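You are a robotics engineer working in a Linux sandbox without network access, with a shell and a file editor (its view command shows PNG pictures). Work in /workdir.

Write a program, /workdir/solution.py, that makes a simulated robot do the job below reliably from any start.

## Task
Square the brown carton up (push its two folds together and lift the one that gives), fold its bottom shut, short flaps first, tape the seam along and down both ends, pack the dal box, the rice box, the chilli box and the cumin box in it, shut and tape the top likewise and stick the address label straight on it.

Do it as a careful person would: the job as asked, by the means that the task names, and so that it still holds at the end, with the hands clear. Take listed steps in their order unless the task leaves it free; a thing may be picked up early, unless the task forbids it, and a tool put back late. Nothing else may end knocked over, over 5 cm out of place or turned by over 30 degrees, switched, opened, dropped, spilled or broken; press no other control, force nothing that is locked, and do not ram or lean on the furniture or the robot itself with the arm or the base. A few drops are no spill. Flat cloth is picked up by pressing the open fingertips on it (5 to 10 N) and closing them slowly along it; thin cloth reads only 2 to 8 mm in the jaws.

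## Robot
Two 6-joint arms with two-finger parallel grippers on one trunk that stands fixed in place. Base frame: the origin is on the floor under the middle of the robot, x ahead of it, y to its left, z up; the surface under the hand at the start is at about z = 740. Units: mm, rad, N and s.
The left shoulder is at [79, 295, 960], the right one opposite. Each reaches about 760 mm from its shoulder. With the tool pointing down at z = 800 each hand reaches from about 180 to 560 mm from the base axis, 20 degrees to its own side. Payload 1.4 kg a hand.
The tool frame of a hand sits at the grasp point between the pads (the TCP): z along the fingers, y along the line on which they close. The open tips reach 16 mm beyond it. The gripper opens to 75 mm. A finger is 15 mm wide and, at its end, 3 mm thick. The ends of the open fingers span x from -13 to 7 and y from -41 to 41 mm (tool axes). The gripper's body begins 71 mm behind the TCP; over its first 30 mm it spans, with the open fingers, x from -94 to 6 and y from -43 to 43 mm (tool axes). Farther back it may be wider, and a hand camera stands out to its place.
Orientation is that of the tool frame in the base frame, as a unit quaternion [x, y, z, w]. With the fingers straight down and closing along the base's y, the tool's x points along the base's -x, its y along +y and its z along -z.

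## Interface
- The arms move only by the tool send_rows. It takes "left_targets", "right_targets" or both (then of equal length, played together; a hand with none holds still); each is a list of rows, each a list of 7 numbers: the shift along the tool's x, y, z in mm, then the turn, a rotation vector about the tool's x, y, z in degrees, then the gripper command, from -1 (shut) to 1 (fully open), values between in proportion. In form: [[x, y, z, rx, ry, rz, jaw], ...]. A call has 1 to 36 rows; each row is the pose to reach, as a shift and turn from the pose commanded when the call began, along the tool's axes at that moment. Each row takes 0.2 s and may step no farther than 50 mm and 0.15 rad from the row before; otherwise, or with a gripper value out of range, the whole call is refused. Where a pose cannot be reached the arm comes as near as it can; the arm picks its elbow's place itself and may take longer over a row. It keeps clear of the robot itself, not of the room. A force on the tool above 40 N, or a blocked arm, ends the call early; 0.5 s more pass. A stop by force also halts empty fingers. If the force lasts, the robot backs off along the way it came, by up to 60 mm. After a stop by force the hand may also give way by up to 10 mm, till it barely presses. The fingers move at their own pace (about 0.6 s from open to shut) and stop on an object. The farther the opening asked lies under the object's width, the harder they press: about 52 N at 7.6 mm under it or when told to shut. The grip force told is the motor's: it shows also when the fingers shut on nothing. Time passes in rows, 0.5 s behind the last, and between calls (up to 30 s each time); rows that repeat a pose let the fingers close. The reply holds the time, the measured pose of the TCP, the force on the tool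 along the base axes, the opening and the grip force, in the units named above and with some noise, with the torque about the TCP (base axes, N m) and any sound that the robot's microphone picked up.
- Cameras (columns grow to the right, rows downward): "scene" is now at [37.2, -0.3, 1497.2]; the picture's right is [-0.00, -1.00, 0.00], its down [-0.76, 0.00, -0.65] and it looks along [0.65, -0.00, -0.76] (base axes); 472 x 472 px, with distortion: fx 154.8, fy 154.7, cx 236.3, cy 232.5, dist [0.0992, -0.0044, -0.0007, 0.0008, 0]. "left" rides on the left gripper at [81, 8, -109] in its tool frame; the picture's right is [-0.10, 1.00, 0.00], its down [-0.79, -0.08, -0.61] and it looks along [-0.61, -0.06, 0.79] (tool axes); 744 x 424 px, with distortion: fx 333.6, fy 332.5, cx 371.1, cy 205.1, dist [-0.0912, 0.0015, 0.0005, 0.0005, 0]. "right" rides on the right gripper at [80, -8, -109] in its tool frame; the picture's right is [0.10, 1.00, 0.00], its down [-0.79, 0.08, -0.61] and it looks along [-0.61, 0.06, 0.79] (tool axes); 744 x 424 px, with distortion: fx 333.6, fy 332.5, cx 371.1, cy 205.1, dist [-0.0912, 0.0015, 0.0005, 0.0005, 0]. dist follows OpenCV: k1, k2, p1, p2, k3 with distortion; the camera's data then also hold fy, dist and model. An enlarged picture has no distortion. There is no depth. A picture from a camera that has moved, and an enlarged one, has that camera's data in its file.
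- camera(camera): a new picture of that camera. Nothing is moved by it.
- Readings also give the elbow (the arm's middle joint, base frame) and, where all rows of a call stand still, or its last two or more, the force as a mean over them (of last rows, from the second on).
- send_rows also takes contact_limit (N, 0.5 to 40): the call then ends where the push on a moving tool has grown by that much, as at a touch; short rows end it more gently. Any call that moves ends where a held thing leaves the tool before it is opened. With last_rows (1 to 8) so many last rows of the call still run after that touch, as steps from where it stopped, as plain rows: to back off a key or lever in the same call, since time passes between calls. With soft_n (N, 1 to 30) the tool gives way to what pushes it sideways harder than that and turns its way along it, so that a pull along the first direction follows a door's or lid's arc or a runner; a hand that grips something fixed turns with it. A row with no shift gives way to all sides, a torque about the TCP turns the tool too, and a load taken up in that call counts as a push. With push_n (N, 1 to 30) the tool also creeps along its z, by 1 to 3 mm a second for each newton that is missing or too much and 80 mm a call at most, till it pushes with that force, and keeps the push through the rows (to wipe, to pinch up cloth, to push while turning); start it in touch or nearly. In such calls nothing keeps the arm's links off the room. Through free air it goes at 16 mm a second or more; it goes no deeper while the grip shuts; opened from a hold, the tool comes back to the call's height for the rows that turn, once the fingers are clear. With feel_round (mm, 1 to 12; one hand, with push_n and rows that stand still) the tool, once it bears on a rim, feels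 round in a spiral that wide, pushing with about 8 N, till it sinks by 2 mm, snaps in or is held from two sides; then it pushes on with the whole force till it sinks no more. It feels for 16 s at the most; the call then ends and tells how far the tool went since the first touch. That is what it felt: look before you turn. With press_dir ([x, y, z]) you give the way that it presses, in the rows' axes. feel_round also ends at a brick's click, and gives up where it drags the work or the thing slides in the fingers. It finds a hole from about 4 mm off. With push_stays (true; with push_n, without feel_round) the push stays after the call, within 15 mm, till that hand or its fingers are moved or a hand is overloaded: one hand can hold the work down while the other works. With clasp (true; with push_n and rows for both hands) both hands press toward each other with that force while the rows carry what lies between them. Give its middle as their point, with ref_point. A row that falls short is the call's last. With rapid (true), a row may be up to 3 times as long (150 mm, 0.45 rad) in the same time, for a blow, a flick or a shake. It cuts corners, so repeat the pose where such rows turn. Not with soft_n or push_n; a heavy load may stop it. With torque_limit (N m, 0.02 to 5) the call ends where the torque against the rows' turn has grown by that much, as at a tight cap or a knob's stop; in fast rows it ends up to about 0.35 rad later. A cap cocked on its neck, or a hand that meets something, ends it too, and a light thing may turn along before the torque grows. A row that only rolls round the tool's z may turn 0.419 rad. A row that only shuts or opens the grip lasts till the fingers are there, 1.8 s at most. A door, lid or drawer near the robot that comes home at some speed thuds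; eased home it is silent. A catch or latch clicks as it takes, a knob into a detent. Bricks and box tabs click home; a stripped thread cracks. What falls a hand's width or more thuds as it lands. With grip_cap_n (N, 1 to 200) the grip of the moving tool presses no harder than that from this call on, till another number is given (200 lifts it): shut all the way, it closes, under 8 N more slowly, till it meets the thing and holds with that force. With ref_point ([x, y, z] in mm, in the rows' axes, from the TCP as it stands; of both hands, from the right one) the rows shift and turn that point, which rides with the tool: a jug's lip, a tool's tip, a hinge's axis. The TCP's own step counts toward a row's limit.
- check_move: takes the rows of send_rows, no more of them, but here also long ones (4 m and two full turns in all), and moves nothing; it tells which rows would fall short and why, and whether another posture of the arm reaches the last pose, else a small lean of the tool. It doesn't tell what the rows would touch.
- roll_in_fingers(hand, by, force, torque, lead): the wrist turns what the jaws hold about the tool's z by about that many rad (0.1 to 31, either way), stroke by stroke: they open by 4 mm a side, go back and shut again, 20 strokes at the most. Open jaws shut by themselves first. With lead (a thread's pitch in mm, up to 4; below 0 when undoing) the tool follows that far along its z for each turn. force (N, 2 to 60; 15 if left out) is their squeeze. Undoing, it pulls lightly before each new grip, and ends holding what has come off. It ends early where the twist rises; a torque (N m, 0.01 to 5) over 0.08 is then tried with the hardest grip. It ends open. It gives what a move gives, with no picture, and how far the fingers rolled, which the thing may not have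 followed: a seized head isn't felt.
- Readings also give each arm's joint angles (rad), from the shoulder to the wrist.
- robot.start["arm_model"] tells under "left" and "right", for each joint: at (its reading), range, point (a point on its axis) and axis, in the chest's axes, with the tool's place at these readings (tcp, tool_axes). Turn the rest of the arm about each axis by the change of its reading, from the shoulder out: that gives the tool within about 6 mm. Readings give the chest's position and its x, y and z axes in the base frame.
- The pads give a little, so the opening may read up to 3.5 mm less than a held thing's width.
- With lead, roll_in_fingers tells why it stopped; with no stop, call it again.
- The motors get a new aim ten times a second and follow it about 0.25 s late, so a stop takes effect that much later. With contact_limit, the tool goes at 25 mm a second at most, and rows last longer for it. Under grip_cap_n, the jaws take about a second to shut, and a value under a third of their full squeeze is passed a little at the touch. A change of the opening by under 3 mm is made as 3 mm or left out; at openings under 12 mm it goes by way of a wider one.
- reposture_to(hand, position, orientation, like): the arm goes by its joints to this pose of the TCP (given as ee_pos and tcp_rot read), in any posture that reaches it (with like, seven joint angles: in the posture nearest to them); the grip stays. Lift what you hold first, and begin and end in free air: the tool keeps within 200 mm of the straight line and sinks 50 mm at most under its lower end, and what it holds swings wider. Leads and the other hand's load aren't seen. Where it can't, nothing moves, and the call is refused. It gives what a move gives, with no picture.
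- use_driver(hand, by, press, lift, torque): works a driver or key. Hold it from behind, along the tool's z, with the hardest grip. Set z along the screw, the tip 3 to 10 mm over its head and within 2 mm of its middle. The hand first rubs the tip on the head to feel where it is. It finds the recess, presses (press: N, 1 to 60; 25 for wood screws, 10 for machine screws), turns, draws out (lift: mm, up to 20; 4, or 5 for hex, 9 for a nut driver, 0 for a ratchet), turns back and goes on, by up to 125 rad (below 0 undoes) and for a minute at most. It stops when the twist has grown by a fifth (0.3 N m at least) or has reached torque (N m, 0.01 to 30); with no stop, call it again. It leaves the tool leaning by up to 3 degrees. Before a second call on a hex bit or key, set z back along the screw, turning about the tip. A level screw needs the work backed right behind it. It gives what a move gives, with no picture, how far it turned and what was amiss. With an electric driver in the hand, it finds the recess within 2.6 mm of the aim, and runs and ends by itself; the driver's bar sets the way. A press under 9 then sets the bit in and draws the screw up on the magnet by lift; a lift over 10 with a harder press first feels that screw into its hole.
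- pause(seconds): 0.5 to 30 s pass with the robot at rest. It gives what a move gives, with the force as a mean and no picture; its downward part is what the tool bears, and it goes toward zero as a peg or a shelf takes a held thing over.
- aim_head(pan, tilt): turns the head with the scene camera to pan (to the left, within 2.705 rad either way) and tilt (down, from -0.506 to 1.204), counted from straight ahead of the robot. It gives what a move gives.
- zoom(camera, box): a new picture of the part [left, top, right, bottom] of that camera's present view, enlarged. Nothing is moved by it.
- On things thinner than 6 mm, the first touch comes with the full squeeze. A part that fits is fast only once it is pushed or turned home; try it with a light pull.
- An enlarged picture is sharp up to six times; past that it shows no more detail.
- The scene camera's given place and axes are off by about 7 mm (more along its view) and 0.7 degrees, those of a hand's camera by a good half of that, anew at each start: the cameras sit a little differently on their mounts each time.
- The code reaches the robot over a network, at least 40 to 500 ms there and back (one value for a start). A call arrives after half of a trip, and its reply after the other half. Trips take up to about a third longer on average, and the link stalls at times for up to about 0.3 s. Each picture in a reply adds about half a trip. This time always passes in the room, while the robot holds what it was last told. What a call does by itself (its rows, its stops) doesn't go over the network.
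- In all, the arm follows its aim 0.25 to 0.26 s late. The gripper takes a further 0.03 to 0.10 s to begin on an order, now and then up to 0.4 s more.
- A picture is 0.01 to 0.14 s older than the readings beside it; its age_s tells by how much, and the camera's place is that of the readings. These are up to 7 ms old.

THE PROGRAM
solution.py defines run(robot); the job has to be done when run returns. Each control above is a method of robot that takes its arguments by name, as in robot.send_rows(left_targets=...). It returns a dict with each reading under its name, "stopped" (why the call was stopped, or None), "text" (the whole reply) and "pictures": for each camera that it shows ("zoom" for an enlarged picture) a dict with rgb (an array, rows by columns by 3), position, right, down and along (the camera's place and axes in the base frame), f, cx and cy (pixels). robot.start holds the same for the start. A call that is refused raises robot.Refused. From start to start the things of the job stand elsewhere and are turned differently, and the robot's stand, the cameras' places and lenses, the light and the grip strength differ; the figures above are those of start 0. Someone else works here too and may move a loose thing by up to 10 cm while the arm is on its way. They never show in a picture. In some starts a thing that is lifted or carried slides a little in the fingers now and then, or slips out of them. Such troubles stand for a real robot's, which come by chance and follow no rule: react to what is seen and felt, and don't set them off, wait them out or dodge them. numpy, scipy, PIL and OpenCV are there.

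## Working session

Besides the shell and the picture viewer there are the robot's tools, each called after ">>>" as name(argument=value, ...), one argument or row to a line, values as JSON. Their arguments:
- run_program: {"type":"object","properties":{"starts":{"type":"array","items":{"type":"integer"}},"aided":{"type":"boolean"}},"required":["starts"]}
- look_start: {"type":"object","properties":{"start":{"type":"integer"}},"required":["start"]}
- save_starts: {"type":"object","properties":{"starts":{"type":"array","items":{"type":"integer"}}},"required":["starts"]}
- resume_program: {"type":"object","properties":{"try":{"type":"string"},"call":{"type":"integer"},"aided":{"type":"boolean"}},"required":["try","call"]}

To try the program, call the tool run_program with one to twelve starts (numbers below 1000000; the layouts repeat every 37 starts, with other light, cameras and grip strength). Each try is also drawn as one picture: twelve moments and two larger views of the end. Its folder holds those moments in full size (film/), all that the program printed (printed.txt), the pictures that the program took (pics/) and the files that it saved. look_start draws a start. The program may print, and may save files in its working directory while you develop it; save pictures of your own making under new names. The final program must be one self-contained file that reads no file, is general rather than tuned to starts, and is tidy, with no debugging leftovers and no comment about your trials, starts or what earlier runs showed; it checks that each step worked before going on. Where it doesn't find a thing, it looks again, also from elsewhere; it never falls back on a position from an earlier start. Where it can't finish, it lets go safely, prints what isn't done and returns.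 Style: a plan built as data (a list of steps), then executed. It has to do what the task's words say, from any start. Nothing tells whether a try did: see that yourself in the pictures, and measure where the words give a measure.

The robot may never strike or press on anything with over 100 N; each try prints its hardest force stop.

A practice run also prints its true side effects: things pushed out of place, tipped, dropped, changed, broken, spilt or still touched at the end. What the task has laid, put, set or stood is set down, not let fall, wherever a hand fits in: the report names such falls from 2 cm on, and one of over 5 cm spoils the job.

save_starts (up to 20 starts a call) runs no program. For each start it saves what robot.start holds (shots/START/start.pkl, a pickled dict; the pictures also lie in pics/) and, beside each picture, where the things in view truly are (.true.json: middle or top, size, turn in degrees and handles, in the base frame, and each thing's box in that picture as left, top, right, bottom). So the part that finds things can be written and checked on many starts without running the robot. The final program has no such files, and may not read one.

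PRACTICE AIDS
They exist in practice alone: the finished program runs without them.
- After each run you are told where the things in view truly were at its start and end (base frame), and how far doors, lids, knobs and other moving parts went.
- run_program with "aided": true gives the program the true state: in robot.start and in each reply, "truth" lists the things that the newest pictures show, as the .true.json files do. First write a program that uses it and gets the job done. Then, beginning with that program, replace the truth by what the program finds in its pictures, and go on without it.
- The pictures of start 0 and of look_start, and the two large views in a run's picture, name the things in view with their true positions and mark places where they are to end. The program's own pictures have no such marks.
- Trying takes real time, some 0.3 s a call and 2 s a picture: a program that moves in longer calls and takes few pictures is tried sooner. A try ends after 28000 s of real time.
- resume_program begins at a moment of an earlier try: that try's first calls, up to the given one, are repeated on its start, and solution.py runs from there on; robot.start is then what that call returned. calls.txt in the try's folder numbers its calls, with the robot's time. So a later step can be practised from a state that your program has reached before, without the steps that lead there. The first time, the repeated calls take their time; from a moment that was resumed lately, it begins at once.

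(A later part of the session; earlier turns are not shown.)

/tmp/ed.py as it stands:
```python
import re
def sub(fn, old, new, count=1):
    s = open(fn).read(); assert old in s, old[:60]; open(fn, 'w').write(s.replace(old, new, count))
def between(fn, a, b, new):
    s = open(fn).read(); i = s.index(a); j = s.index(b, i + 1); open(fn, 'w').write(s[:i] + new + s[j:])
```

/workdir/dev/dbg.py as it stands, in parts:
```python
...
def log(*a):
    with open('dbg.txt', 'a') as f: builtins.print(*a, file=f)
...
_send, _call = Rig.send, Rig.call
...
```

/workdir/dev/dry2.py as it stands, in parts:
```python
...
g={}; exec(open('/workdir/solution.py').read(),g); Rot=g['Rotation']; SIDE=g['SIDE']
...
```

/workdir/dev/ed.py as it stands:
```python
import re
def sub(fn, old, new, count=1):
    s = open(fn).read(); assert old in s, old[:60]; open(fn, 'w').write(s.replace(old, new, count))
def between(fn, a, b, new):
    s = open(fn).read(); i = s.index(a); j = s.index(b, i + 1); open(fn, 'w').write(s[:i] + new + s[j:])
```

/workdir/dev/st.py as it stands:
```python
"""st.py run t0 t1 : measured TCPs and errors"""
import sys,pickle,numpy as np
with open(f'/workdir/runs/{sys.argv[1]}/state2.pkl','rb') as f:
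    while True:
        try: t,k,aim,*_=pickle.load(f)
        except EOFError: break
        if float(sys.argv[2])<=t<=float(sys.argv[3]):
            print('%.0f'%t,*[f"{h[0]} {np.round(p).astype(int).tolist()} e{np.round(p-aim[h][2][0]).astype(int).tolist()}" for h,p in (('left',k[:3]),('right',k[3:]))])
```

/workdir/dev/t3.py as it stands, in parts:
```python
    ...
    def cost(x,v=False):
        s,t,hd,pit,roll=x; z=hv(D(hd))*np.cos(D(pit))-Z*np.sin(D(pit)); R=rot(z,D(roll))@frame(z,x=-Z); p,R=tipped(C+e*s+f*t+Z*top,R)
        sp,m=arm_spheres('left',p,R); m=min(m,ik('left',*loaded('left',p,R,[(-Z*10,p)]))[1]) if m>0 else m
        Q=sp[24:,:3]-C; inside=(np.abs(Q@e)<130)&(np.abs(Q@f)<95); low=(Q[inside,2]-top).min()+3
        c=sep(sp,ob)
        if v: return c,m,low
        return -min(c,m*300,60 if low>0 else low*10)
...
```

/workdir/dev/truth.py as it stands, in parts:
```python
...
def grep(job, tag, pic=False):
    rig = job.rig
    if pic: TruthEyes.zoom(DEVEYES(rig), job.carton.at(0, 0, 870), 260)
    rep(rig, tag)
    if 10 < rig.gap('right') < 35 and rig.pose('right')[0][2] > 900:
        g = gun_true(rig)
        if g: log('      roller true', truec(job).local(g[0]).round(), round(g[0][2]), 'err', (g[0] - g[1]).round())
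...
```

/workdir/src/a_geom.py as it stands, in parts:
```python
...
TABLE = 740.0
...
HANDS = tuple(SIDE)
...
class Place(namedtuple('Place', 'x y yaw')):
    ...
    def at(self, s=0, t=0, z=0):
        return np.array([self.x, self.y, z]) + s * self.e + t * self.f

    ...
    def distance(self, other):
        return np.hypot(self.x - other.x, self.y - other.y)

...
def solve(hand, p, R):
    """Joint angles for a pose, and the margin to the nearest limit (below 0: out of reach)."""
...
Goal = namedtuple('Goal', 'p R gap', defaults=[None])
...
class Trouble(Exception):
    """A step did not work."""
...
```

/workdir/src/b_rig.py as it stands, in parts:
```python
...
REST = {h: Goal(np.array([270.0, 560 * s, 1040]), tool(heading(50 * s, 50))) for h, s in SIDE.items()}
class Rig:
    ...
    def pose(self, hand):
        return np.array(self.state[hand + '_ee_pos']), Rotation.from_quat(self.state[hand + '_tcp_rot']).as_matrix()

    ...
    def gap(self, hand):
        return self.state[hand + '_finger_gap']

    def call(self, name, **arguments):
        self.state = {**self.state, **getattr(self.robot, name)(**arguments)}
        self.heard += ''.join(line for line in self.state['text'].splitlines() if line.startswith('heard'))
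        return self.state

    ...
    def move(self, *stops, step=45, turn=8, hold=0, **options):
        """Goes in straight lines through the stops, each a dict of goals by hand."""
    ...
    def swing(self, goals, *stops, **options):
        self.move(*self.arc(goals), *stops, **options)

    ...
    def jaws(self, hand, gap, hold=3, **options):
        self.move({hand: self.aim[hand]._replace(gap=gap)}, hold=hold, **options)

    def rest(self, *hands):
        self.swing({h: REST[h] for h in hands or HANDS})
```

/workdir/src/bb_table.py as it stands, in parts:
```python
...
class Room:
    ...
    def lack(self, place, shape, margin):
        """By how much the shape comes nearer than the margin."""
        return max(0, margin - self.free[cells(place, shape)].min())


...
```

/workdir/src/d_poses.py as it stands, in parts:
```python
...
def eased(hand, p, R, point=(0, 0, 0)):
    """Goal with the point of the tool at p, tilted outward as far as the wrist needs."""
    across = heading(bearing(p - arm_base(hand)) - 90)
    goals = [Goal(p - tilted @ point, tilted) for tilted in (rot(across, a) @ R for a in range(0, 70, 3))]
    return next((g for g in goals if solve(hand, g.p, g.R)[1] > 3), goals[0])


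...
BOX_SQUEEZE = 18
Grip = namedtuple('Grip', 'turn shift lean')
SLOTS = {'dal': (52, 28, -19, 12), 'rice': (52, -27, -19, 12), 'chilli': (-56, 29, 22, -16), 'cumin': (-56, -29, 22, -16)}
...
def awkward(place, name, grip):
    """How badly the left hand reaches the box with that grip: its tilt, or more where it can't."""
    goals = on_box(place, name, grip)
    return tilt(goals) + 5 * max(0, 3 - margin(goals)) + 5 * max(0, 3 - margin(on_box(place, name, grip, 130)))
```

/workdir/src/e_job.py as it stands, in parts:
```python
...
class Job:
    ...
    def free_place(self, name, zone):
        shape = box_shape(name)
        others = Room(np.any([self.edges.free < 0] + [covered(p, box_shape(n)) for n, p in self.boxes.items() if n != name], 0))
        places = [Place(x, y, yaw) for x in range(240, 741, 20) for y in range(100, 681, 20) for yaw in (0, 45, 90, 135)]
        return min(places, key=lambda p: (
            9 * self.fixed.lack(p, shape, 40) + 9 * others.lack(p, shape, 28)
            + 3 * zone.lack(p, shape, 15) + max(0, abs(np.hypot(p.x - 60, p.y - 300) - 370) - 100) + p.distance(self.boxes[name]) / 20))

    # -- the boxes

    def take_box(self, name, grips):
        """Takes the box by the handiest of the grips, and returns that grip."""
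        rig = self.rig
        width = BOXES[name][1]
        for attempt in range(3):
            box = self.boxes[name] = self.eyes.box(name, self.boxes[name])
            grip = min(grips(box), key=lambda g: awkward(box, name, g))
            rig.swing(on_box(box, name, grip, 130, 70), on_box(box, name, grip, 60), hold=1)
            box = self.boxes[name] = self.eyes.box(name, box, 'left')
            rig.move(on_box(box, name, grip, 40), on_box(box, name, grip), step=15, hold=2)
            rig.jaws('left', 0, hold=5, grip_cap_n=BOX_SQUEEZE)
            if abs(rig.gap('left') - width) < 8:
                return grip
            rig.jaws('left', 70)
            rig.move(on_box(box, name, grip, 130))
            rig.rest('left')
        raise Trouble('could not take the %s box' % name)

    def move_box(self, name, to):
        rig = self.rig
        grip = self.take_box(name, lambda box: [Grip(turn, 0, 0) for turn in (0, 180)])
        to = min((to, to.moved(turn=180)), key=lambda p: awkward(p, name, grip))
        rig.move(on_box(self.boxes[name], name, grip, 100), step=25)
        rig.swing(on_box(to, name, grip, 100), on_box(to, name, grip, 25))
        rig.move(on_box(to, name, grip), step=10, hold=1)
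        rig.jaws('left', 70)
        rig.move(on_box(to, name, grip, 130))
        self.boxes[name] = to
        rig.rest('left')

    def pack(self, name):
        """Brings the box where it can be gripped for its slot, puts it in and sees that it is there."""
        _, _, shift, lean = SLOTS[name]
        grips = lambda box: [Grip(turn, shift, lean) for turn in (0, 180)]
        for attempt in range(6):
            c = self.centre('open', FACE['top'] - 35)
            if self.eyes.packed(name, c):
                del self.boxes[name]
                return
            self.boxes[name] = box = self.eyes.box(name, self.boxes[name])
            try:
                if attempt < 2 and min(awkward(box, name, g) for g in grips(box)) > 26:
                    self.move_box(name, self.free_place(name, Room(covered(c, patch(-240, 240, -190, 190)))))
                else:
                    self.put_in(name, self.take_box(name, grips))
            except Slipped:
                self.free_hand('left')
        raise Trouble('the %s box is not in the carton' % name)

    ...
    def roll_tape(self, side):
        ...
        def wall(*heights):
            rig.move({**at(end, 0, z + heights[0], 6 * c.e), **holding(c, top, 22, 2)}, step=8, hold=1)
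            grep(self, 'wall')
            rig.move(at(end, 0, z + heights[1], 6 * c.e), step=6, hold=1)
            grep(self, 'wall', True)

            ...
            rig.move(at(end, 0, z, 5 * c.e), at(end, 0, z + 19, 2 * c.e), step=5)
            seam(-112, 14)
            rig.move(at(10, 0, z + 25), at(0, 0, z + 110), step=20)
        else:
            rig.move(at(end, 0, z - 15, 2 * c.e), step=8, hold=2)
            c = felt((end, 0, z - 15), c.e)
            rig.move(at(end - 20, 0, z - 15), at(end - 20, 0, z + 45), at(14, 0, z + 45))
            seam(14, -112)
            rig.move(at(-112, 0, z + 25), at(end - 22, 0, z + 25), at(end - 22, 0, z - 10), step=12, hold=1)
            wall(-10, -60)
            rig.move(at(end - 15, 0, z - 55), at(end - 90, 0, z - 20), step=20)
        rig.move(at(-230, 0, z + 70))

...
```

```bash
cd /workdir; cat src/d_poses.py; cat dev/dbg.py dev/truth.py dev/full.py dev/b.sh dev/lg.sh dev/lab.py
```

```text
# ---------------------------------------------------------------- how the hands meet the things

ROLLER, ROLLER_RADIUS = np.array([196.0, 33, -6]), 12  # in the tool's axes, with the gun held for taping
ROLLER_SIDE, ROLLER_SAG = 31, 8
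GUN_MIDDLE, GUN_WEIGHT = np.array([70.0, 0, -6]), 3.8


def eased(hand, p, R, point=(0, 0, 0)):
    """Goal with the point of the tool at p, tilted outward as far as the wrist needs."""
    across = heading(bearing(p - arm_base(hand)) - 90)
    goals = [Goal(p - tilted @ point, tilted) for tilted in (rot(across, a) @ R for a in range(0, 70, 3))]
    return next((g for g in goals if solve(hand, g.p, g.R)[1] > 3), goals[0])


def margin(goals):
    return min(solve(h, g.p, g.R)[1] for h, g in goals.items())


def tilt(goals):
    return max(np.degrees(np.arccos(-g.R[2, 2] * 0.9999)) for g in goals.values())


def on_gun(place, taping, lift=0, held=False, gap=None):
    """The right hand on the handle of the lying gun; for taping its camera faces the roller."""
    R = tool(-Z, place.e if taping else -place.e)
    p, R, _ = eased('right', place.at(0 if taping else -25, 0, 763 + lift), R)
    return {'right': loaded('right', p, R, [(held * GUN_WEIGHT * Z, place.at(GUN_MIDDLE[0], 0, p[2]))], gap)}


def rolling(c, face, s, t, z, force=(0, 0, 0)):
    """The gun with its roller at (s, t, z) of the carton: upright, or level if it lay with its plate up (face -1)."""
    R = tool(c.f, heading(c.yaw, 87 if face > 0 else 34) * [-face, -face, 1])
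    at = c.at(s, t, z)
    p = at - R @ (ROLLER * [1, face, 1])
    return {'right': loaded('right', p, R, [(GUN_WEIGHT * Z, p + R @ GUN_MIDDLE), (np.array(force), at)])}


def holding(c, z, down, back=0, gap=66, s=45, t=0):
    """The left fingers flat on both long flaps."""
    R = tool(heading(c.yaw + 189, 20))
    tip = c.at(s, t, z + 2)
    return {'left': loaded('left', tip - R @ [7, 0, 16], R, [(-down * Z - back * c.e, tip)], gap)}


def squeezing(c, line, z, force=0, out=0):
    """Both fingertips on opposite walls, on the line through the middle with that bearing."""
    along = np.abs(c.local(c.at() + heading(line)))
    radius = 1 / max(along / [END, HALF]) + out
    goals = {}
    for h, s in SIDE.items():
        tip = c.at(0, 0, z) + s * radius * heading(line)
        arm = bearing(tip - arm_base(h))
        aim = arm + np.clip(wrap(line + 90 + 90 * s - arm), -50, 50)
        goals[h] = touch(h, tip, tool(heading(aim, np.interp(z, [810, 890], [43, 30]))), -s * force * heading(line), 0)
    return goals


def clasping(c, z, roll, force=0, out=0, weight=0.5):
    """The carton on a spit: the shut left fingers as a pivot, the open right ones to drive it."""
    goals = {}
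    for h, s in SIDE.items():
        tip = c.at(s * (END + out), 0, z)
        for slant in np.arange(0.1, 0.6, 0.01):
            axis = unit(-s * c.e + slant * c.f - 0.08 * Z)
            R = rot(axis, -s * roll) @ tool(axis, c.f)
            if solve(h, tip - R @ FINGERTIP, R)[1] > 8:
                break
        goals[h] = touch(h, tip, R, -s * force * c.e + weight * Z * (force > 0), 0 if s > 0 else 50)
    return goals


def on_short_flaps(c, z, angle, off=0, force=0, hands=HANDS, t=0):
    """A fingertip on the outside of each short flap, which is folded by that angle."""
    goals = {}
    for h in hands:
        s = SIDE[h]
        up, outside = cos(angle) * Z - s * sin(angle) * c.e, sin(angle) * Z + s * cos(angle) * c.e
        R = tool(heading(c.yaw + 90 + 107 * s, np.interp(angle, [0, 60, 90, 150], [12, 15, 25, 65])))
        goals[h] = touch(h, c.at(118 * s, t, z) + 60 * up + (6 + off) * outside, R, -force * outside, 0)
    return goals


def on_near_flap(c, z, angle, lever, force=0, off=0):
    """The left fingertips on the outside of the near long flap."""
    up, outside = cos(angle) * Z + sin(angle) * c.f, sin(angle) * Z - cos(angle) * c.f
    R = tool(heading(c.yaw + 225, np.interp(angle, [0, 90], [15, 45])))
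    return {'left': touch('left', c.at(-28, -83, z) + lever * up + (8 + off) * outside, R, -force * outside, 0)}


def on_far_flap(c, z, angle, lever, force=0, off=0):
    """The flat of the right fingers behind the far long flap, slanting toward it as far as the wrist allows."""
    up, outside = cos(angle) * Z - sin(angle) * c.f, sin(angle) * Z + cos(angle) * c.f
    tip = c.at(-12, 83, z) + lever * up + (11 + off) * outside
    for slant in np.arange(0.22, -0.4, -0.02):
        R = tool(c.e - slant * outside + 0.15 * sin(angle) * c.f - 0.05 * Z, -outside)
        if solve('right', tip - R @ FINGERTIP, R)[1] > 4 + force / 2:
            break
    return {'right': touch('right', tip, R, -force * outside, 0)}


def bridging(c, z, lift=0, force=0, back=0):
    """The back edge of the right fingers, level, across both short flaps."""
    R = tool(heading(c.yaw + 10 - back / 10, 53 - lift / 12 - back / 12), Z)
    p = c.at(55 - back, 11, z + lift + back / 10) - R @ [-6, 0, 16]
    return {'right': loaded('right', p, R, [(-force * Z, c.at(0, 20, z))], 0)}


def prising(c, angle, floor, force=0, out=0):
    """A fingertip on each fold of the flat carton, the right one raised with its wall by that angle."""
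    give = np.interp(angle, [15, 100], [0, 10])
    tips = {'left': c.at(121 - give + out, 0, floor['left'] + np.interp(angle, [40, 80], [0, 8])),
            'right': c.at(-120 - give - 170 * cos(angle) - out, 0, floor['right'] + 170 * sin(angle))}
    push = force * unit(tips['left'] - tips['right'])
    down = np.interp(angle, [30, 50], [3, 0]) * (force > 0)
    return {'left': touch('left', tips['left'], leaning(c, -np.interp(angle, [15, 80], [40, 50])), -push * [1, 1, 0] - down * Z, 0),
            'right': touch('right', tips['right'], leaning(c, np.interp(angle, [2, 60], [35, 50])), push, 0)}


def leaning(c, angle):
    return tool(sin(angle) * c.e + cos(angle) * heading(c.yaw - 90, 75), -c.f)


def overbending(c, angle, radius=168, force=0):
    """The right fingertip on the raised fold, past the upright."""
    tip = c.at(-130 - radius * cos(angle), 0, TABLE + 4 + radius * sin(angle))
    return {'right': touch('right', tip, leaning(c, np.interp(angle, [101, 135], [50, 25])), -force * Z, 0)}


BOX_SQUEEZE = 18
Grip = namedtuple('Grip', 'turn shift lean')
SLOTS = {'dal': (52, 28, -19, 12), 'rice': (52, -27, -19, 12), 'chilli': (-56, 29, 22, -16), 'cumin': (-56, -29, 22, -16)}


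def on_box(place, name, grip, lift=0, gap=None):
    """The left fingers across a box, shifted and leaning along it."""
    along = heading(place.yaw + grip.turn)
    R = tool(sin(grip.lean) * along - cos(grip.lean) * Z, along)
    half = BOXES[name][2] / 2
    middle = R.T @ (-grip.shift * along - (half - 13) * Z)
    return {'left': eased('left', place.at(z=TABLE + half + lift), R, middle)._replace(gap=gap)}


def on_label(place, s, z, gap=None, dip=20):
    """The right fingers above and below the label's end, their tips at s along it."""
    return {'right': touch('right', place.at(s, 0, z), tool(heading(place.yaw, dip), -place.f), gap=gap)}


def pressing(hand, tip, force=0):
    """A shut fingertip from above."""
    return {hand: touch(hand, tip, tool(heading(bearing(tip - arm_base(hand)), 55)), -force * Z, 0)}


def awkward(place, name, grip):
    """How badly the left hand reaches the box with that grip: its tilt, or more where it can't."""
    goals = on_box(place, name, grip)
    return tilt(goals) + 5 * max(0, 3 - margin(goals)) + 5 * max(0, 3 - margin(on_box(place, name, grip, 130)))
# ======== development hooks
import os, pickle, glob, builtins, traceback
np.set_printoptions(suppress=True, linewidth=200)
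def log(*a):
    with open('dbg.txt', 'a') as f: builtins.print(*a, file=f)
def T(rig, name):
    for t in rig.state.get('truth', []):
        if t['name'] == name: return t
def cstate(rig):
    o = {}
    for t in rig.state.get('truth', []):
        n = t['name']
        if n.startswith('brown'):
            n = ''.join(w[0] for w in n.split()[2:]) or 'C'
            o[n] = t['now'] if 'now' in t else (t.get('centre', t.get('top')), t.get('yaw'), t.get('tilt'))
    return ' '.join('%s:%s' % (k, str(o[k]).replace('.0', '').replace(' ', '')) for k in (('i',) if 'i' in o else ('C',)) + ('lw','lbf','rbf','fbf','bbf','ltf','rtf','ftf','btf') if k in o and (k in 'iC' or min(abs(o[k]), abs(o[k] - 90)) > 2.2))
def rep(rig, tag='', hands=HANDS):
    o = []
    for h in hands:
        p, R = rig.pose(h)
        if np.linalg.norm(p - REST[h].p) < 30: continue
        o.append('%s tip%s e%s F%s g%.0f' % (h[0], rig.tip(h).round().astype(int), (p - rig.aim[h].p).round().astype(int), np.round(rig.state[h + '_contact_force']).astype(int), rig.gap(h)))
    log('%s t=%.0f' % (tag, rig.state['time']), ' | '.join(o), cstate(rig))
_send, _call = Rig.send, Rig.call
def send(self, rows, options):
    for h in rows[0]:
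        ms = [solve(h, *r[h][:2]) for r in rows]; k = int(np.argmin([m[1] for m in ms]))
        if ms[k][1] < 0.3: log('  !! reach', h, k, len(rows), rows[k][h].p.round(), ms[k][0].round(), round(ms[k][1], 1), [f.name + ':%d' % f.lineno for f in traceback.extract_stack()[-5:-2]])
    try: _send(self, rows, options)
    finally: save_state(self)
def call(self, name, **a):
    r = _call(self, name, **a); NCALL[0] += 1
    extra = [l for l in r['text'].split('\n') if l and not l.startswith(('time','left_','right_','chest','head pan','left joints','right joints'))]
    if name in ('send_rows', 'pause') and (extra or r['stopped']): log('  ##', round(r['time']), ' '.join(extra)[:330 if 'reach' in r['text'] else 70])
    return r
Rig.send, Rig.call = send, call
JOB = [None]; NCALL = [0]
def key(s): return np.r_[s['left_ee_pos'], s['right_ee_pos']]
def save_state(rig):
    d = {k: v for k, v in vars(JOB[0]).items() if k not in ('rig', 'eyes', 'edges', 'fixed')}
    if JOB[0].edges is not None and not os.path.exists('rooms.pkl'): pickle.dump((JOB[0].edges.free, JOB[0].fixed.free), open('rooms.pkl', 'wb'))
    e = {k: v for k, v in vars(JOB[0].eyes).items() if k != 'rig' and not k.startswith('_')}
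    with open('state2.pkl', 'ab') as f: pickle.dump((rig.state['time'], key(rig.state), pack(rig.aim), pack(d), pack(e)), f)
def pack(v):
    if isinstance(v, (Place, Goal)): return ('@', type(v).__name__, tuple(v))
    if isinstance(v, dict): return {k: pack(x) for k, x in v.items()}
    if isinstance(v, list): return [pack(x) for x in v]
    return v
def unpack(v):
    if isinstance(v, tuple) and len(v) == 3 and isinstance(v[0], str) and v[0] == '@': return globals()[v[1]](*v[2])
    if isinstance(v, dict): return {k: unpack(x) for k, x in v.items()}
    if isinstance(v, list): return [unpack(x) for x in v]
    return v
def states(fn):
    with open(fn, 'rb') as f:
        while True:
            try: yield pickle.load(f)
            except EOFError: return
def restore(job):
    JOB[0] = job; s = job.rig.state; best = None
    if s['time'] == 0: return
    for fn in sorted(glob.glob('/workdir/runs/*/state2.pkl'))[::-1]:
        for e in states(fn):
            if -0.01 < s['time'] - e[0] < 4 and np.abs(e[1] - key(s)).max() < 3 and (best is None or e[0] > best[0]): best = e; src = fn
        if best and abs(best[0] - s['time']) < 0.01: break
    if best:
        job.rig.aim = unpack(best[2]); vars(job).update(unpack(best[3])); vars(job.eyes).update(unpack(best[4]))
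        job.edges, job.fixed = Room.__new__(Room), Room.__new__(Room); job.edges.free, job.fixed.free = pickle.load(open(src.replace('state2', 'rooms'), 'rb'))
    log('restored', best and best[0], s['time'])

def guarded(f):
    def run(robot):
        try: f(robot)
        except Exception: log(traceback.format_exc()[-300:])
    return run


class TruthEyes:
    def __init__(self, rig): self.rig = rig; self._scene = None; self.gun_face = int(os.environ.get('FACE', 1))
    def zoom(self, P, half):
        if self._scene is None: self._scene = self.rig.call('camera', camera='scene')['pictures']['scene']
        c = self._scene; d = (np.array(P) - c['position']) @ np.array([c['right'], c['down'], c['along']]).T
        x = d[:2] / d[2]; u = c['f'] * x * (1 + 0.099 * (x @ x)) + [c['cx'], c['cy']]; w = half * c['f'] / np.linalg.norm(d)
        return self.rig.call('zoom', camera='scene', box=[int(v) for v in np.clip([u[0] - w, u[1] - w, u[0] + w, u[1] + w], 0, 472)])
    def scene(self):
        self._scene = self.rig.call('camera', camera='scene')['pictures']['scene']; self._all = {t['name']: t for t in self.rig.state['truth']}
        pickle.dump(self._scene, open('scene.pkl', 'wb')); pickle.dump(self._all, open('all.pkl', 'wb')); return View(self._scene)
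    def find(self, name, guess, z, half, camera='scene'):
        if camera != 'scene': self.rig.call('camera', camera=camera)
        elif guess is None: return self._all[name]
        else: self.zoom(guess.at(0, 0, z), half)
        if T(self.rig, name) is None: self.rig.call('camera', camera='scene')
        return T(self.rig, name)
    def carton(self, guess, shape):
        t = self.find('brown carton inside', guess, 860, 260)
        if DRY[0] and guess: return guess
        if t is None:
            t = T(self.rig, 'brown carton')
            if t is None: log('   carton not listed'); return guess
            p = Place(*t['centre'][:2], t['yaw']); t = dict(yaw=p.yaw, top=min((p.moved(t=k * 86.5 * (shape not in ('flat', 'tube')) - 44.5 * (shape in ('flat', 'tube')) * np.sign(p.f[0])) for k in (1, -1)), key=guess.distance))
        yaw = guess.yaw if guess else 90
        p = Place(*t['top'][:2], yaw + wrap(t['yaw'] - yaw, 180))
        if shape in ('flat', 'tube'): p = p.moved(t=44.5)
        if not guess or p.distance(guess) > 3: log('   carton', shape, np.round(p), 'guess', guess and np.round(guess))
        return p
    def gun(self, guess, camera='scene'):
        t = self.find('red tape gun', guess, 770, 260, camera)
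        if DRY[0]: return guess or Place(*t['centre'][:2], t['yaw']).moved(-55, 17)
        if t is None: return guess
        self.gun_face = 1 if t['tilt'] < 90 else -1
        p = Place(*t['centre'][:2], t['yaw']).moved(-55, 17 * self.gun_face)
        if not guess or p.distance(guess) > 12 or 8 < t['tilt'] < 170: log('   gun', t['centre'], t['yaw'], t['tilt'], 'guess', guess and np.round(guess))
        return p
    def box(self, name, guess, camera='scene'):
        t = self.find(name + ' box', guess, 770, 200, camera)
        if t is None or DRY[0] and guess: return guess
        yaw = guess.yaw if guess else 0
        p = Place(*t['centre'][:2], yaw + wrap(t['yaw'] - yaw, 180))
        if guess and (p.distance(guess) > 8 or t['tilt'] > 3): log('   ', name, t['centre'], t['yaw'], t['tilt'], 'guess', np.round(guess))
        return p
    def packed(self, name, c):
        if DRY[0]: DRY.append(name); return DRY.count(name) > 2
        t = T(self.rig, name + ' box') or self.find(name + ' box', c, 800, 200)
        if t and c.distance(Place(*t['centre'])) < 110: log('   packed', name, c.local(t['centre']).round(), t['centre'][2], round(wrap(t['yaw'] - c.yaw, 180)), t['tilt']); return True
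        return t is None
    def label(self, guess):
        t = self.find('address label', guess, 815, 160)
        return guess if t is None else Place(*t['centre'][:2], t['yaw'] + 90)
DRY = [False]
def gun_true(rig):
    t = T(rig, 'red tape gun')
    if t is None or 'handles' not in t: return None
    p, R = rig.pose('right'); F = JOB[0].eyes.gun_face; u0, w0 = R[:, 0], -F * R[:, 2]; G0 = np.column_stack([u0, np.cross(u0, w0), w0]); c = np.array(t['centre'], float)
    def f(x):
        G = Rotation.from_rotvec(x).as_matrix() @ G0
        return np.r_[G @ [-93.5, 17, 0] - (t['handles'][0] - c), 1.5 * (np.degrees(np.arccos(G[2, 2])) - t['tilt']), (G[:2, 0] @ [-sin(t['yaw']), cos(t['yaw'])]) * 90, x * 2]
    G = Rotation.from_rotvec(least_squares(f, np.zeros(3)).x).as_matrix() @ G0
    return c + G @ [141, 50, 0], p + R @ (ROLLER * [1, F, 1])
def grep(job, tag, pic=False):
    rig = job.rig
    if pic: TruthEyes.zoom(DEVEYES(rig), job.carton.at(0, 0, 870), 260)
    rep(rig, tag)
    if 10 < rig.gap('right') < 35 and rig.pose('right')[0][2] > 900:
        g = gun_true(rig)
        if g: log('      roller true', truec(job).local(g[0]).round(), round(g[0][2]), 'err', (g[0] - g[1]).round())
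_de = []
def DEVEYES(rig):
    if not _de: _de.append(TruthEyes(rig))
    return _de[0]
if 'Eyes' not in globals(): Eyes = TruthEyes
def truec(job):
    t = T(job.rig, 'brown carton inside')
    return Place(*t['top'][:2], job.carton.yaw + wrap(t['yaw'] - job.carton.yaw, 180)) if t else job.carton
def run(robot):
    job = Job(robot); restore(job); first = getattr(job, 'step', 0) + (0 if not hasattr(job, 'done') else job.done)
    for k, (what, step, *args) in list(enumerate(PLAN))[first:LAST]:
        job.step, job.done = k, 0
        log('==', k, what, 'call', NCALL[0], 't=%.0f' % job.rig.state['time'])
        step(job, *args)
        if k == 0: log('== spot', np.round(job.spot), 'flat', np.round(job.flat_spot), 'park', np.round(job.gun_park))
        job.done = 1; job.rig.pause(0.5); save_state(job.rig)
    job.eyes.carton(job.carton, 'top')
LAST = 99
#!/bin/bash
# b.sh experiment.py : truth eyes unless V=1
cd /workdir
if [ -n "$V" ]; then S=$(ls src/*.py | grep -v z_); else S=$(ls src/*.py | grep -v -e z_ -e c_); fi
cat $S dev/dbg.py dev/truth.py "$@" > solution.py
echo "raw_run = run; run = guarded(run)" >> solution.py
#!/bin/bash
# lg.sh [pattern] : log of the last run's tries
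cd /workdir; n=$(ls runs | tail -1 | cut -c1-3)
for d in runs/${n}_start${2:-*}; do echo "#### $d"; grep -v -e '^  ## [0-9]* heard: [rip, ]*$' $d/dbg.txt | grep -E "${1:-.}" | sed 's/  */ /g; s/\[ /[/g; s/,None//; s/\.0\b//g; s/\. / /g; s/\.\]/]/g' | cut -c1-200; done
import pickle,json,glob,os,sys,numpy as np
os.chdir('/workdir')
exec(''.join(open(f).read() for f in sorted(glob.glob('src/*.py')) if 'z_' not in f))
np.set_printoptions(suppress=True,linewidth=200,precision=2)
SURVEY=(0,3,7,13,17,20,24,29)
def survey(s): return pickle.load(open(f'runs/054_start{s}/survey.pkl','rb'))
def shot(s): return pickle.load(open(f'shots/{s}/start.pkl','rb'))
def truth_of(s):
    th={}
    for cc in ['scene','right','left']:
        for t in json.load(open('/workdir/shots/%d/pics/000_%s.true.json'%(s,cc)))['things']: th[t['name']]=t
    return th
def tile(ims,cols,fn='v/a.png'):
    ims=[np.uint8(np.clip(i,0,255)) for i in ims]; ims=[np.dstack([i]*3) if i.ndim==2 else i for i in ims]
    H,W=max(i.shape[0] for i in ims),max(i.shape[1] for i in ims); m=np.zeros((H*-(-len(ims)//cols),W*cols,3),np.uint8)
    for k,i in enumerate(ims): m[k//cols*H:k//cols*H+i.shape[0],k%cols*W:k%cols*W+i.shape[1]]=i
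    cv2.imwrite(fn,m[...,::-1])
def load(fn):
    d=json.load(open(fn[:-4]+'.json')); d={k:(np.array(v,float) if isinstance(v,list) and k not in('box',) else v) for k,v in d.items()}
    d['rgb']=cv2.imread(fn)[...,::-1].copy(); return d
def topview(view,place,z,s=(-200,200),t=(-120,120),res=1.0):
    S,Tt=np.meshgrid(np.arange(s[0],s[1],res),np.arange(t[0],t[1],res))
    return view.sample(view.picture['rgb'],place.at(0,0,z)+S[...,None]*place.e+Tt[...,None]*place.f)
```

```bash
cd /workdir; ls runs | tail -4; grep -n -E '##|!!|==' runs/067_start7/dbg.txt | grep -v 'heard: rip' | cut -c1-330 | tail -32; python3 dev/st.py 067_start7 0 2000 2>/dev/null | awk 'NR%9==0' | cut -c1-150 | head -30
```

```text
064_start7
065_start7
066_start7
067_start7
1:== 8 hold the bottom down call 2 t=476
6:== 9 tape one end and half the seam of the bottom call 19 t=505
25:== 10 turn the carton round call 63 t=606
28:== 11 hold the bottom down call 86 t=651
32:== 12 tape the other end and half of the bottom call 91 t=663
39:  ## 692 heard: snap
52:== 13 turn the carton over call 123 t=739
56:  ## 765 the left wrist leant on something, up to 5 N
57:  ## 767 the left wrist leant on something, up to 4 N
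58:== 14 pack the dal box call 136 t=774
61:  ## 814 the left forearm leant on something, up to 8 N
63:  ## 815 the left forearm leant on something, up to 8 N
64:  ## 819 the left forearm leant on something, up to 7 N
67:== 15 pack the rice box call 165 t=826
70:  ## 884 stopped in row 4 (left hand): the held thing left the tool; the comman
74:  !! reach left 10 13 [828. 303. 793.] [  3.  84.  14.  82.  90. -89.] -117.5 ['pack:622', 'move_box:600', 'take_box:589']
75:  ## 949 left hand out of reach, approached as far as the arm can: row 4 (row 4: the arm is stretched; short by 5.0 mm and 0.157 rad)
76:  !! reach left 0 6 [828. 303. 793.] [  3.  84.  14.  82.  90. -89.] -117.5 ['move_box:600', 'take_box:590', 'jaws:239']
77:  !! reach left 0 4 [828. 303. 793.] [  3.  84.  14.  82.  90. -89.] -117.5 ['move_box:600', 'take_box:593', 'jaws:239']
78:  !! reach left 0 9 [826. 303. 806.] [  3.  83.  14.  75.  90. -89.] -101.1 ['pack:622', 'move_box:600', 'take_box:594']
79:  ## 958 the left forearm leant on something, up to 13 N stops so far: 1 stoppe
493 l [260, 557, 1046] e[-10, -3, 6] r [269, -559, 1040] e[-1, 1, 0]
518 l [454, 111, 924] e[67, -29, 90] r [382, -465, 794] e[0, 3, -8]
541 l [454, 111, 924] e[66, -29, 90] r [386, -466, 950] e[4, 4, -13]
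572 l [470, 103, 930] e[48, -18, 74] r [518, -262, 1065] e[-3, -5, -38]
597 l [466, 99, 925] e[68, -27, 93] r [268, -561, 1040] e[-2, -1, 0]
620 l [327, 159, 889] e[-6, 4, -10] r [548, -79, 903] e[0, -1, 3]
643 l [432, 182, 899] e[0, 18, -18] r [447, -90, 916] e[1, -8, -3]
670 l [454, 107, 925] e[59, -29, 89] r [404, -465, 767] e[1, -1, 4]
692 l [454, 107, 924] e[59, -29, 88] r [477, -92, 1114] e[0, 0, -51]
722 l [461, 99, 926] e[58, -28, 90] r [383, -461, 766] e[3, -1, 3]
749 l [437, 178, 843] e[1, 24, -20] r [461, -91, 863] e[15, -18, -1]
778 l [368, 248, 878] e[-11, 7, -8] r [468, -159, 887] e[1, 2, 2]
799 l [318, 431, 794] e[-18, 5, 1] r [268, -562, 1041] e[-1, -2, 1]
832 l [632, 338, 805] e[1, 17, 13] r [268, -562, 1042] e[-2, -2, 2]
863 l [658, 296, 897] e[-9, 17, -22] r [268, -562, 1042] e[-2, -2, 2]
902 l [737, 300, 793] e[0, -3, 4] r [268, -562, 1042] e[-1, -2, 2]
935 l [776, 302, 910] e[0, -1, -5] r [269, -562, 1042] e[-1, -2, 2]
```

```bash
cd /workdir; cat > /tmp/p.py <<'EOF'
exec(open('dev/ed.py').read())
sub('src/e_job.py', "at(end - 22, 0, z + 25), at(end - 22, 0, z - 10), step=12, hold=1)\n            wall(-10, -60)", "at(end - 22, 0, z + 25), at(end - 22, 0, z - 22), step=12, hold=1)\n            wall(-22, -62)")
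sub('src/d_poses.py', '''def on_box(place, name, grip, lift=0, gap=None):
    """The left fingers across a box, shifted and leaning along it."""''', '''def on_box(place, name, grip, lift=0, gap=None, back=0):
    """The left fingers across a box, shifted and leaning along it, and drawn back along themselves."""''')
sub('src/d_poses.py', '''    return {'left': eased('left', place.at(z=TABLE + half + lift), R, middle)._replace(gap=gap)}''',
'''    p, R, _ = eased('left', place.at(z=TABLE + half + lift), R, middle)
    return {'left': Goal(p - back * R[:, 2], R, gap)}''')
between('src/e_job.py', "            rig.swing(on_box(box, name, grip, 130, 70)", "        raise Trouble('could not take the %s box'", '''            rig.swing(on_box(box, name, grip, 100, 75, 40), on_box(box, name, grip, 15, back=45), hold=1)
            box = self.boxes[name] = self.eyes.box(name, box, 'left')
            rig.move(on_box(box, name, grip, back=45), on_box(box, name, grip), step=15, hold=2)
            grep(self, 'at box')
            rig.jaws('left', 0, hold=5, grip_cap_n=BOX_SQUEEZE)
            if abs(rig.gap('left') - width) < 8:
                return grip
            rig.jaws('left', 75)
            rig.move(on_box(box, name, grip, back=45), on_box(box, name, grip, 100, back=40))
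            rig.rest('left')
''')
sub('src/e_job.py', '''        rig.jaws('left', 70)
        rig.move(on_box(to, name, grip, 130))''', '''        rig.jaws('left', 75)
        rig.move(on_box(to, name, grip, back=45), on_box(to, name, grip, 100, back=40))''')
between('src/e_job.py', "        return min(places, key=lambda p: (\n            9 * self.fixed", "    # -- the boxes", '''        cost = lambda p: (9 * self.fixed.lack(p, shape, 40) + 9 * others.lack(p, shape, 28) + 3 * zone.lack(p, shape, 15)
                          + max(0, abs(np.hypot(p.x - 60, p.y - 300) - 370) - 100) + p.distance(self.boxes[name]) / 20)
        return min(sorted(places, key=cost)[:80], key=lambda p: cost(p) + min(awkward(p, name, g) for g in packing_grips(name)))

''')
sub('src/e_job.py', '''        _, _, shift, lean = SLOTS[name]
        grips = lambda box: [Grip(turn, shift, lean) for turn in (0, 180)]
''', '''        grips = packing_grips(name)
''')
sub('src/e_job.py', "for g in grips(box)) > 26", "for g in grips) > 26")
sub('src/e_job.py', "min(grips(box), key", "min(grips, key")
sub('src/e_job.py', "self.take_box(name, lambda box: [Grip(turn, 0, 0) for turn in (0, 180)])", "self.take_box(name, [Grip(turn, 0, 0) for turn in (0, 180)])")
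sub('src/d_poses.py', '''def on_box(place''', '''def packing_grips(name):
    return [Grip(turn, *SLOTS[name][2:]) for turn in (0, 180)]


def on_box(place''')
sub('src/b_rig.py', '''        self.swing({h: REST[h] for h in hands or HANDS})
''', '''        """Takes the hands out of the way. There, in free air, a lost aim shows and is set right."""
        self.swing({h: REST[h] for h in hands or HANDS})
        for h in hands or HANDS:
            if np.linalg.norm(self.pose(h)[0] - REST[h].p) > 9:
                self.call('reposture_to', hand=h, position=list(REST[h].p), orientation=list(Rotation.from_matrix(REST[h].R).as_quat()))
''')
sub('dev/dbg.py', "    r = _call(self, name, **a); NCALL[0] += 1", "    if name == 'reposture_to': log('  !! resync', a['hand'], (self.pose(a['hand'])[0] - REST[a['hand']].p).round())\n    r = _call(self, name, **a); NCALL[0] += 1")
EOF
python3 /tmp/p.py; dev/b.sh dev/full.py; FACE=1 L=1 S=7 python3 dev/dry2.py 2>&1 | grep -v -e '^== [0-9]' -e 'low 7[12]' -e fold_long -e turn_round | tail -12 | cut -c1-160; dev/b.sh dev/full.py
```

```text
== spot [448.  41.  93.] flat [447.  66.  93.] park [ 360. -500. -106.]
  !! reach left 13 17 [558. 304. 932.] [ -5.  66.  14. 101.  90.  97.] -12.6 ['move_box:93', 'take_box:79', 'swing:232']
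dry ok 1171 s 351 calls
```

```bash
cd /workdir; cat > /tmp/p.py <<'EOF'
exec(open('dev/ed.py').read())
sub('src/d_poses.py', "def eased(hand, p, R, point=(0, 0, 0)):", "def eased(hand, p, R, point=(0, 0, 0), room=0):")
sub('src/d_poses.py', "tilted outward as far as the wrist needs.", "tilted outward as far as the wrist needs, also to draw back by room.")
sub('src/d_poses.py', "if solve(hand, g.p, g.R)[1] > 3), goals[0])", "if all(solve(hand, g.p - d * g.R[:, 2], g.R)[1] > 3 for d in {0, room})), goals[0])")
sub('src/d_poses.py', "TABLE + half + lift), R, middle)\n", "TABLE + half + lift), R, middle, 45 * (lift < 20))\n")
s=open('src/e_job.py').read()
s=s.replace("on_box(box, name, grip, 100, 75, 40), on_box(box, name, grip, 15, back=45)","on_box(box, name, grip, 130, 75), on_box(box, name, grip, 15, back=45)").replace("grip, 100, back=40)","grip, 130)")
open('src/e_job.py','w').write(s)
EOF
python3 /tmp/p.py; dev/b.sh dev/full.py; for S in 7 24 3; do FACE=1 L=1 S=$S python3 dev/dry2.py 2>&1 | grep -v -e '^== [0-9]' -e 'low 7[12]' -e fold_long -e turn_round | tail -6 | cut -c1-160; done; dev/b.sh dev/full.py
```

```text
== spot [448.  41.  93.] flat [447.  66.  93.] park [ 360. -500. -106.]
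dry ok 1171 s 351 calls
== spot [448.  41.  93.] flat [447.  66.  93.] park [ 360. -500.   38.]
dry ok 1124 s 342 calls
== spot [448.  41.  93.] flat [447.  66.  93.] park [ 360. -500. -124.]
dry ok 1179 s 352 calls
```

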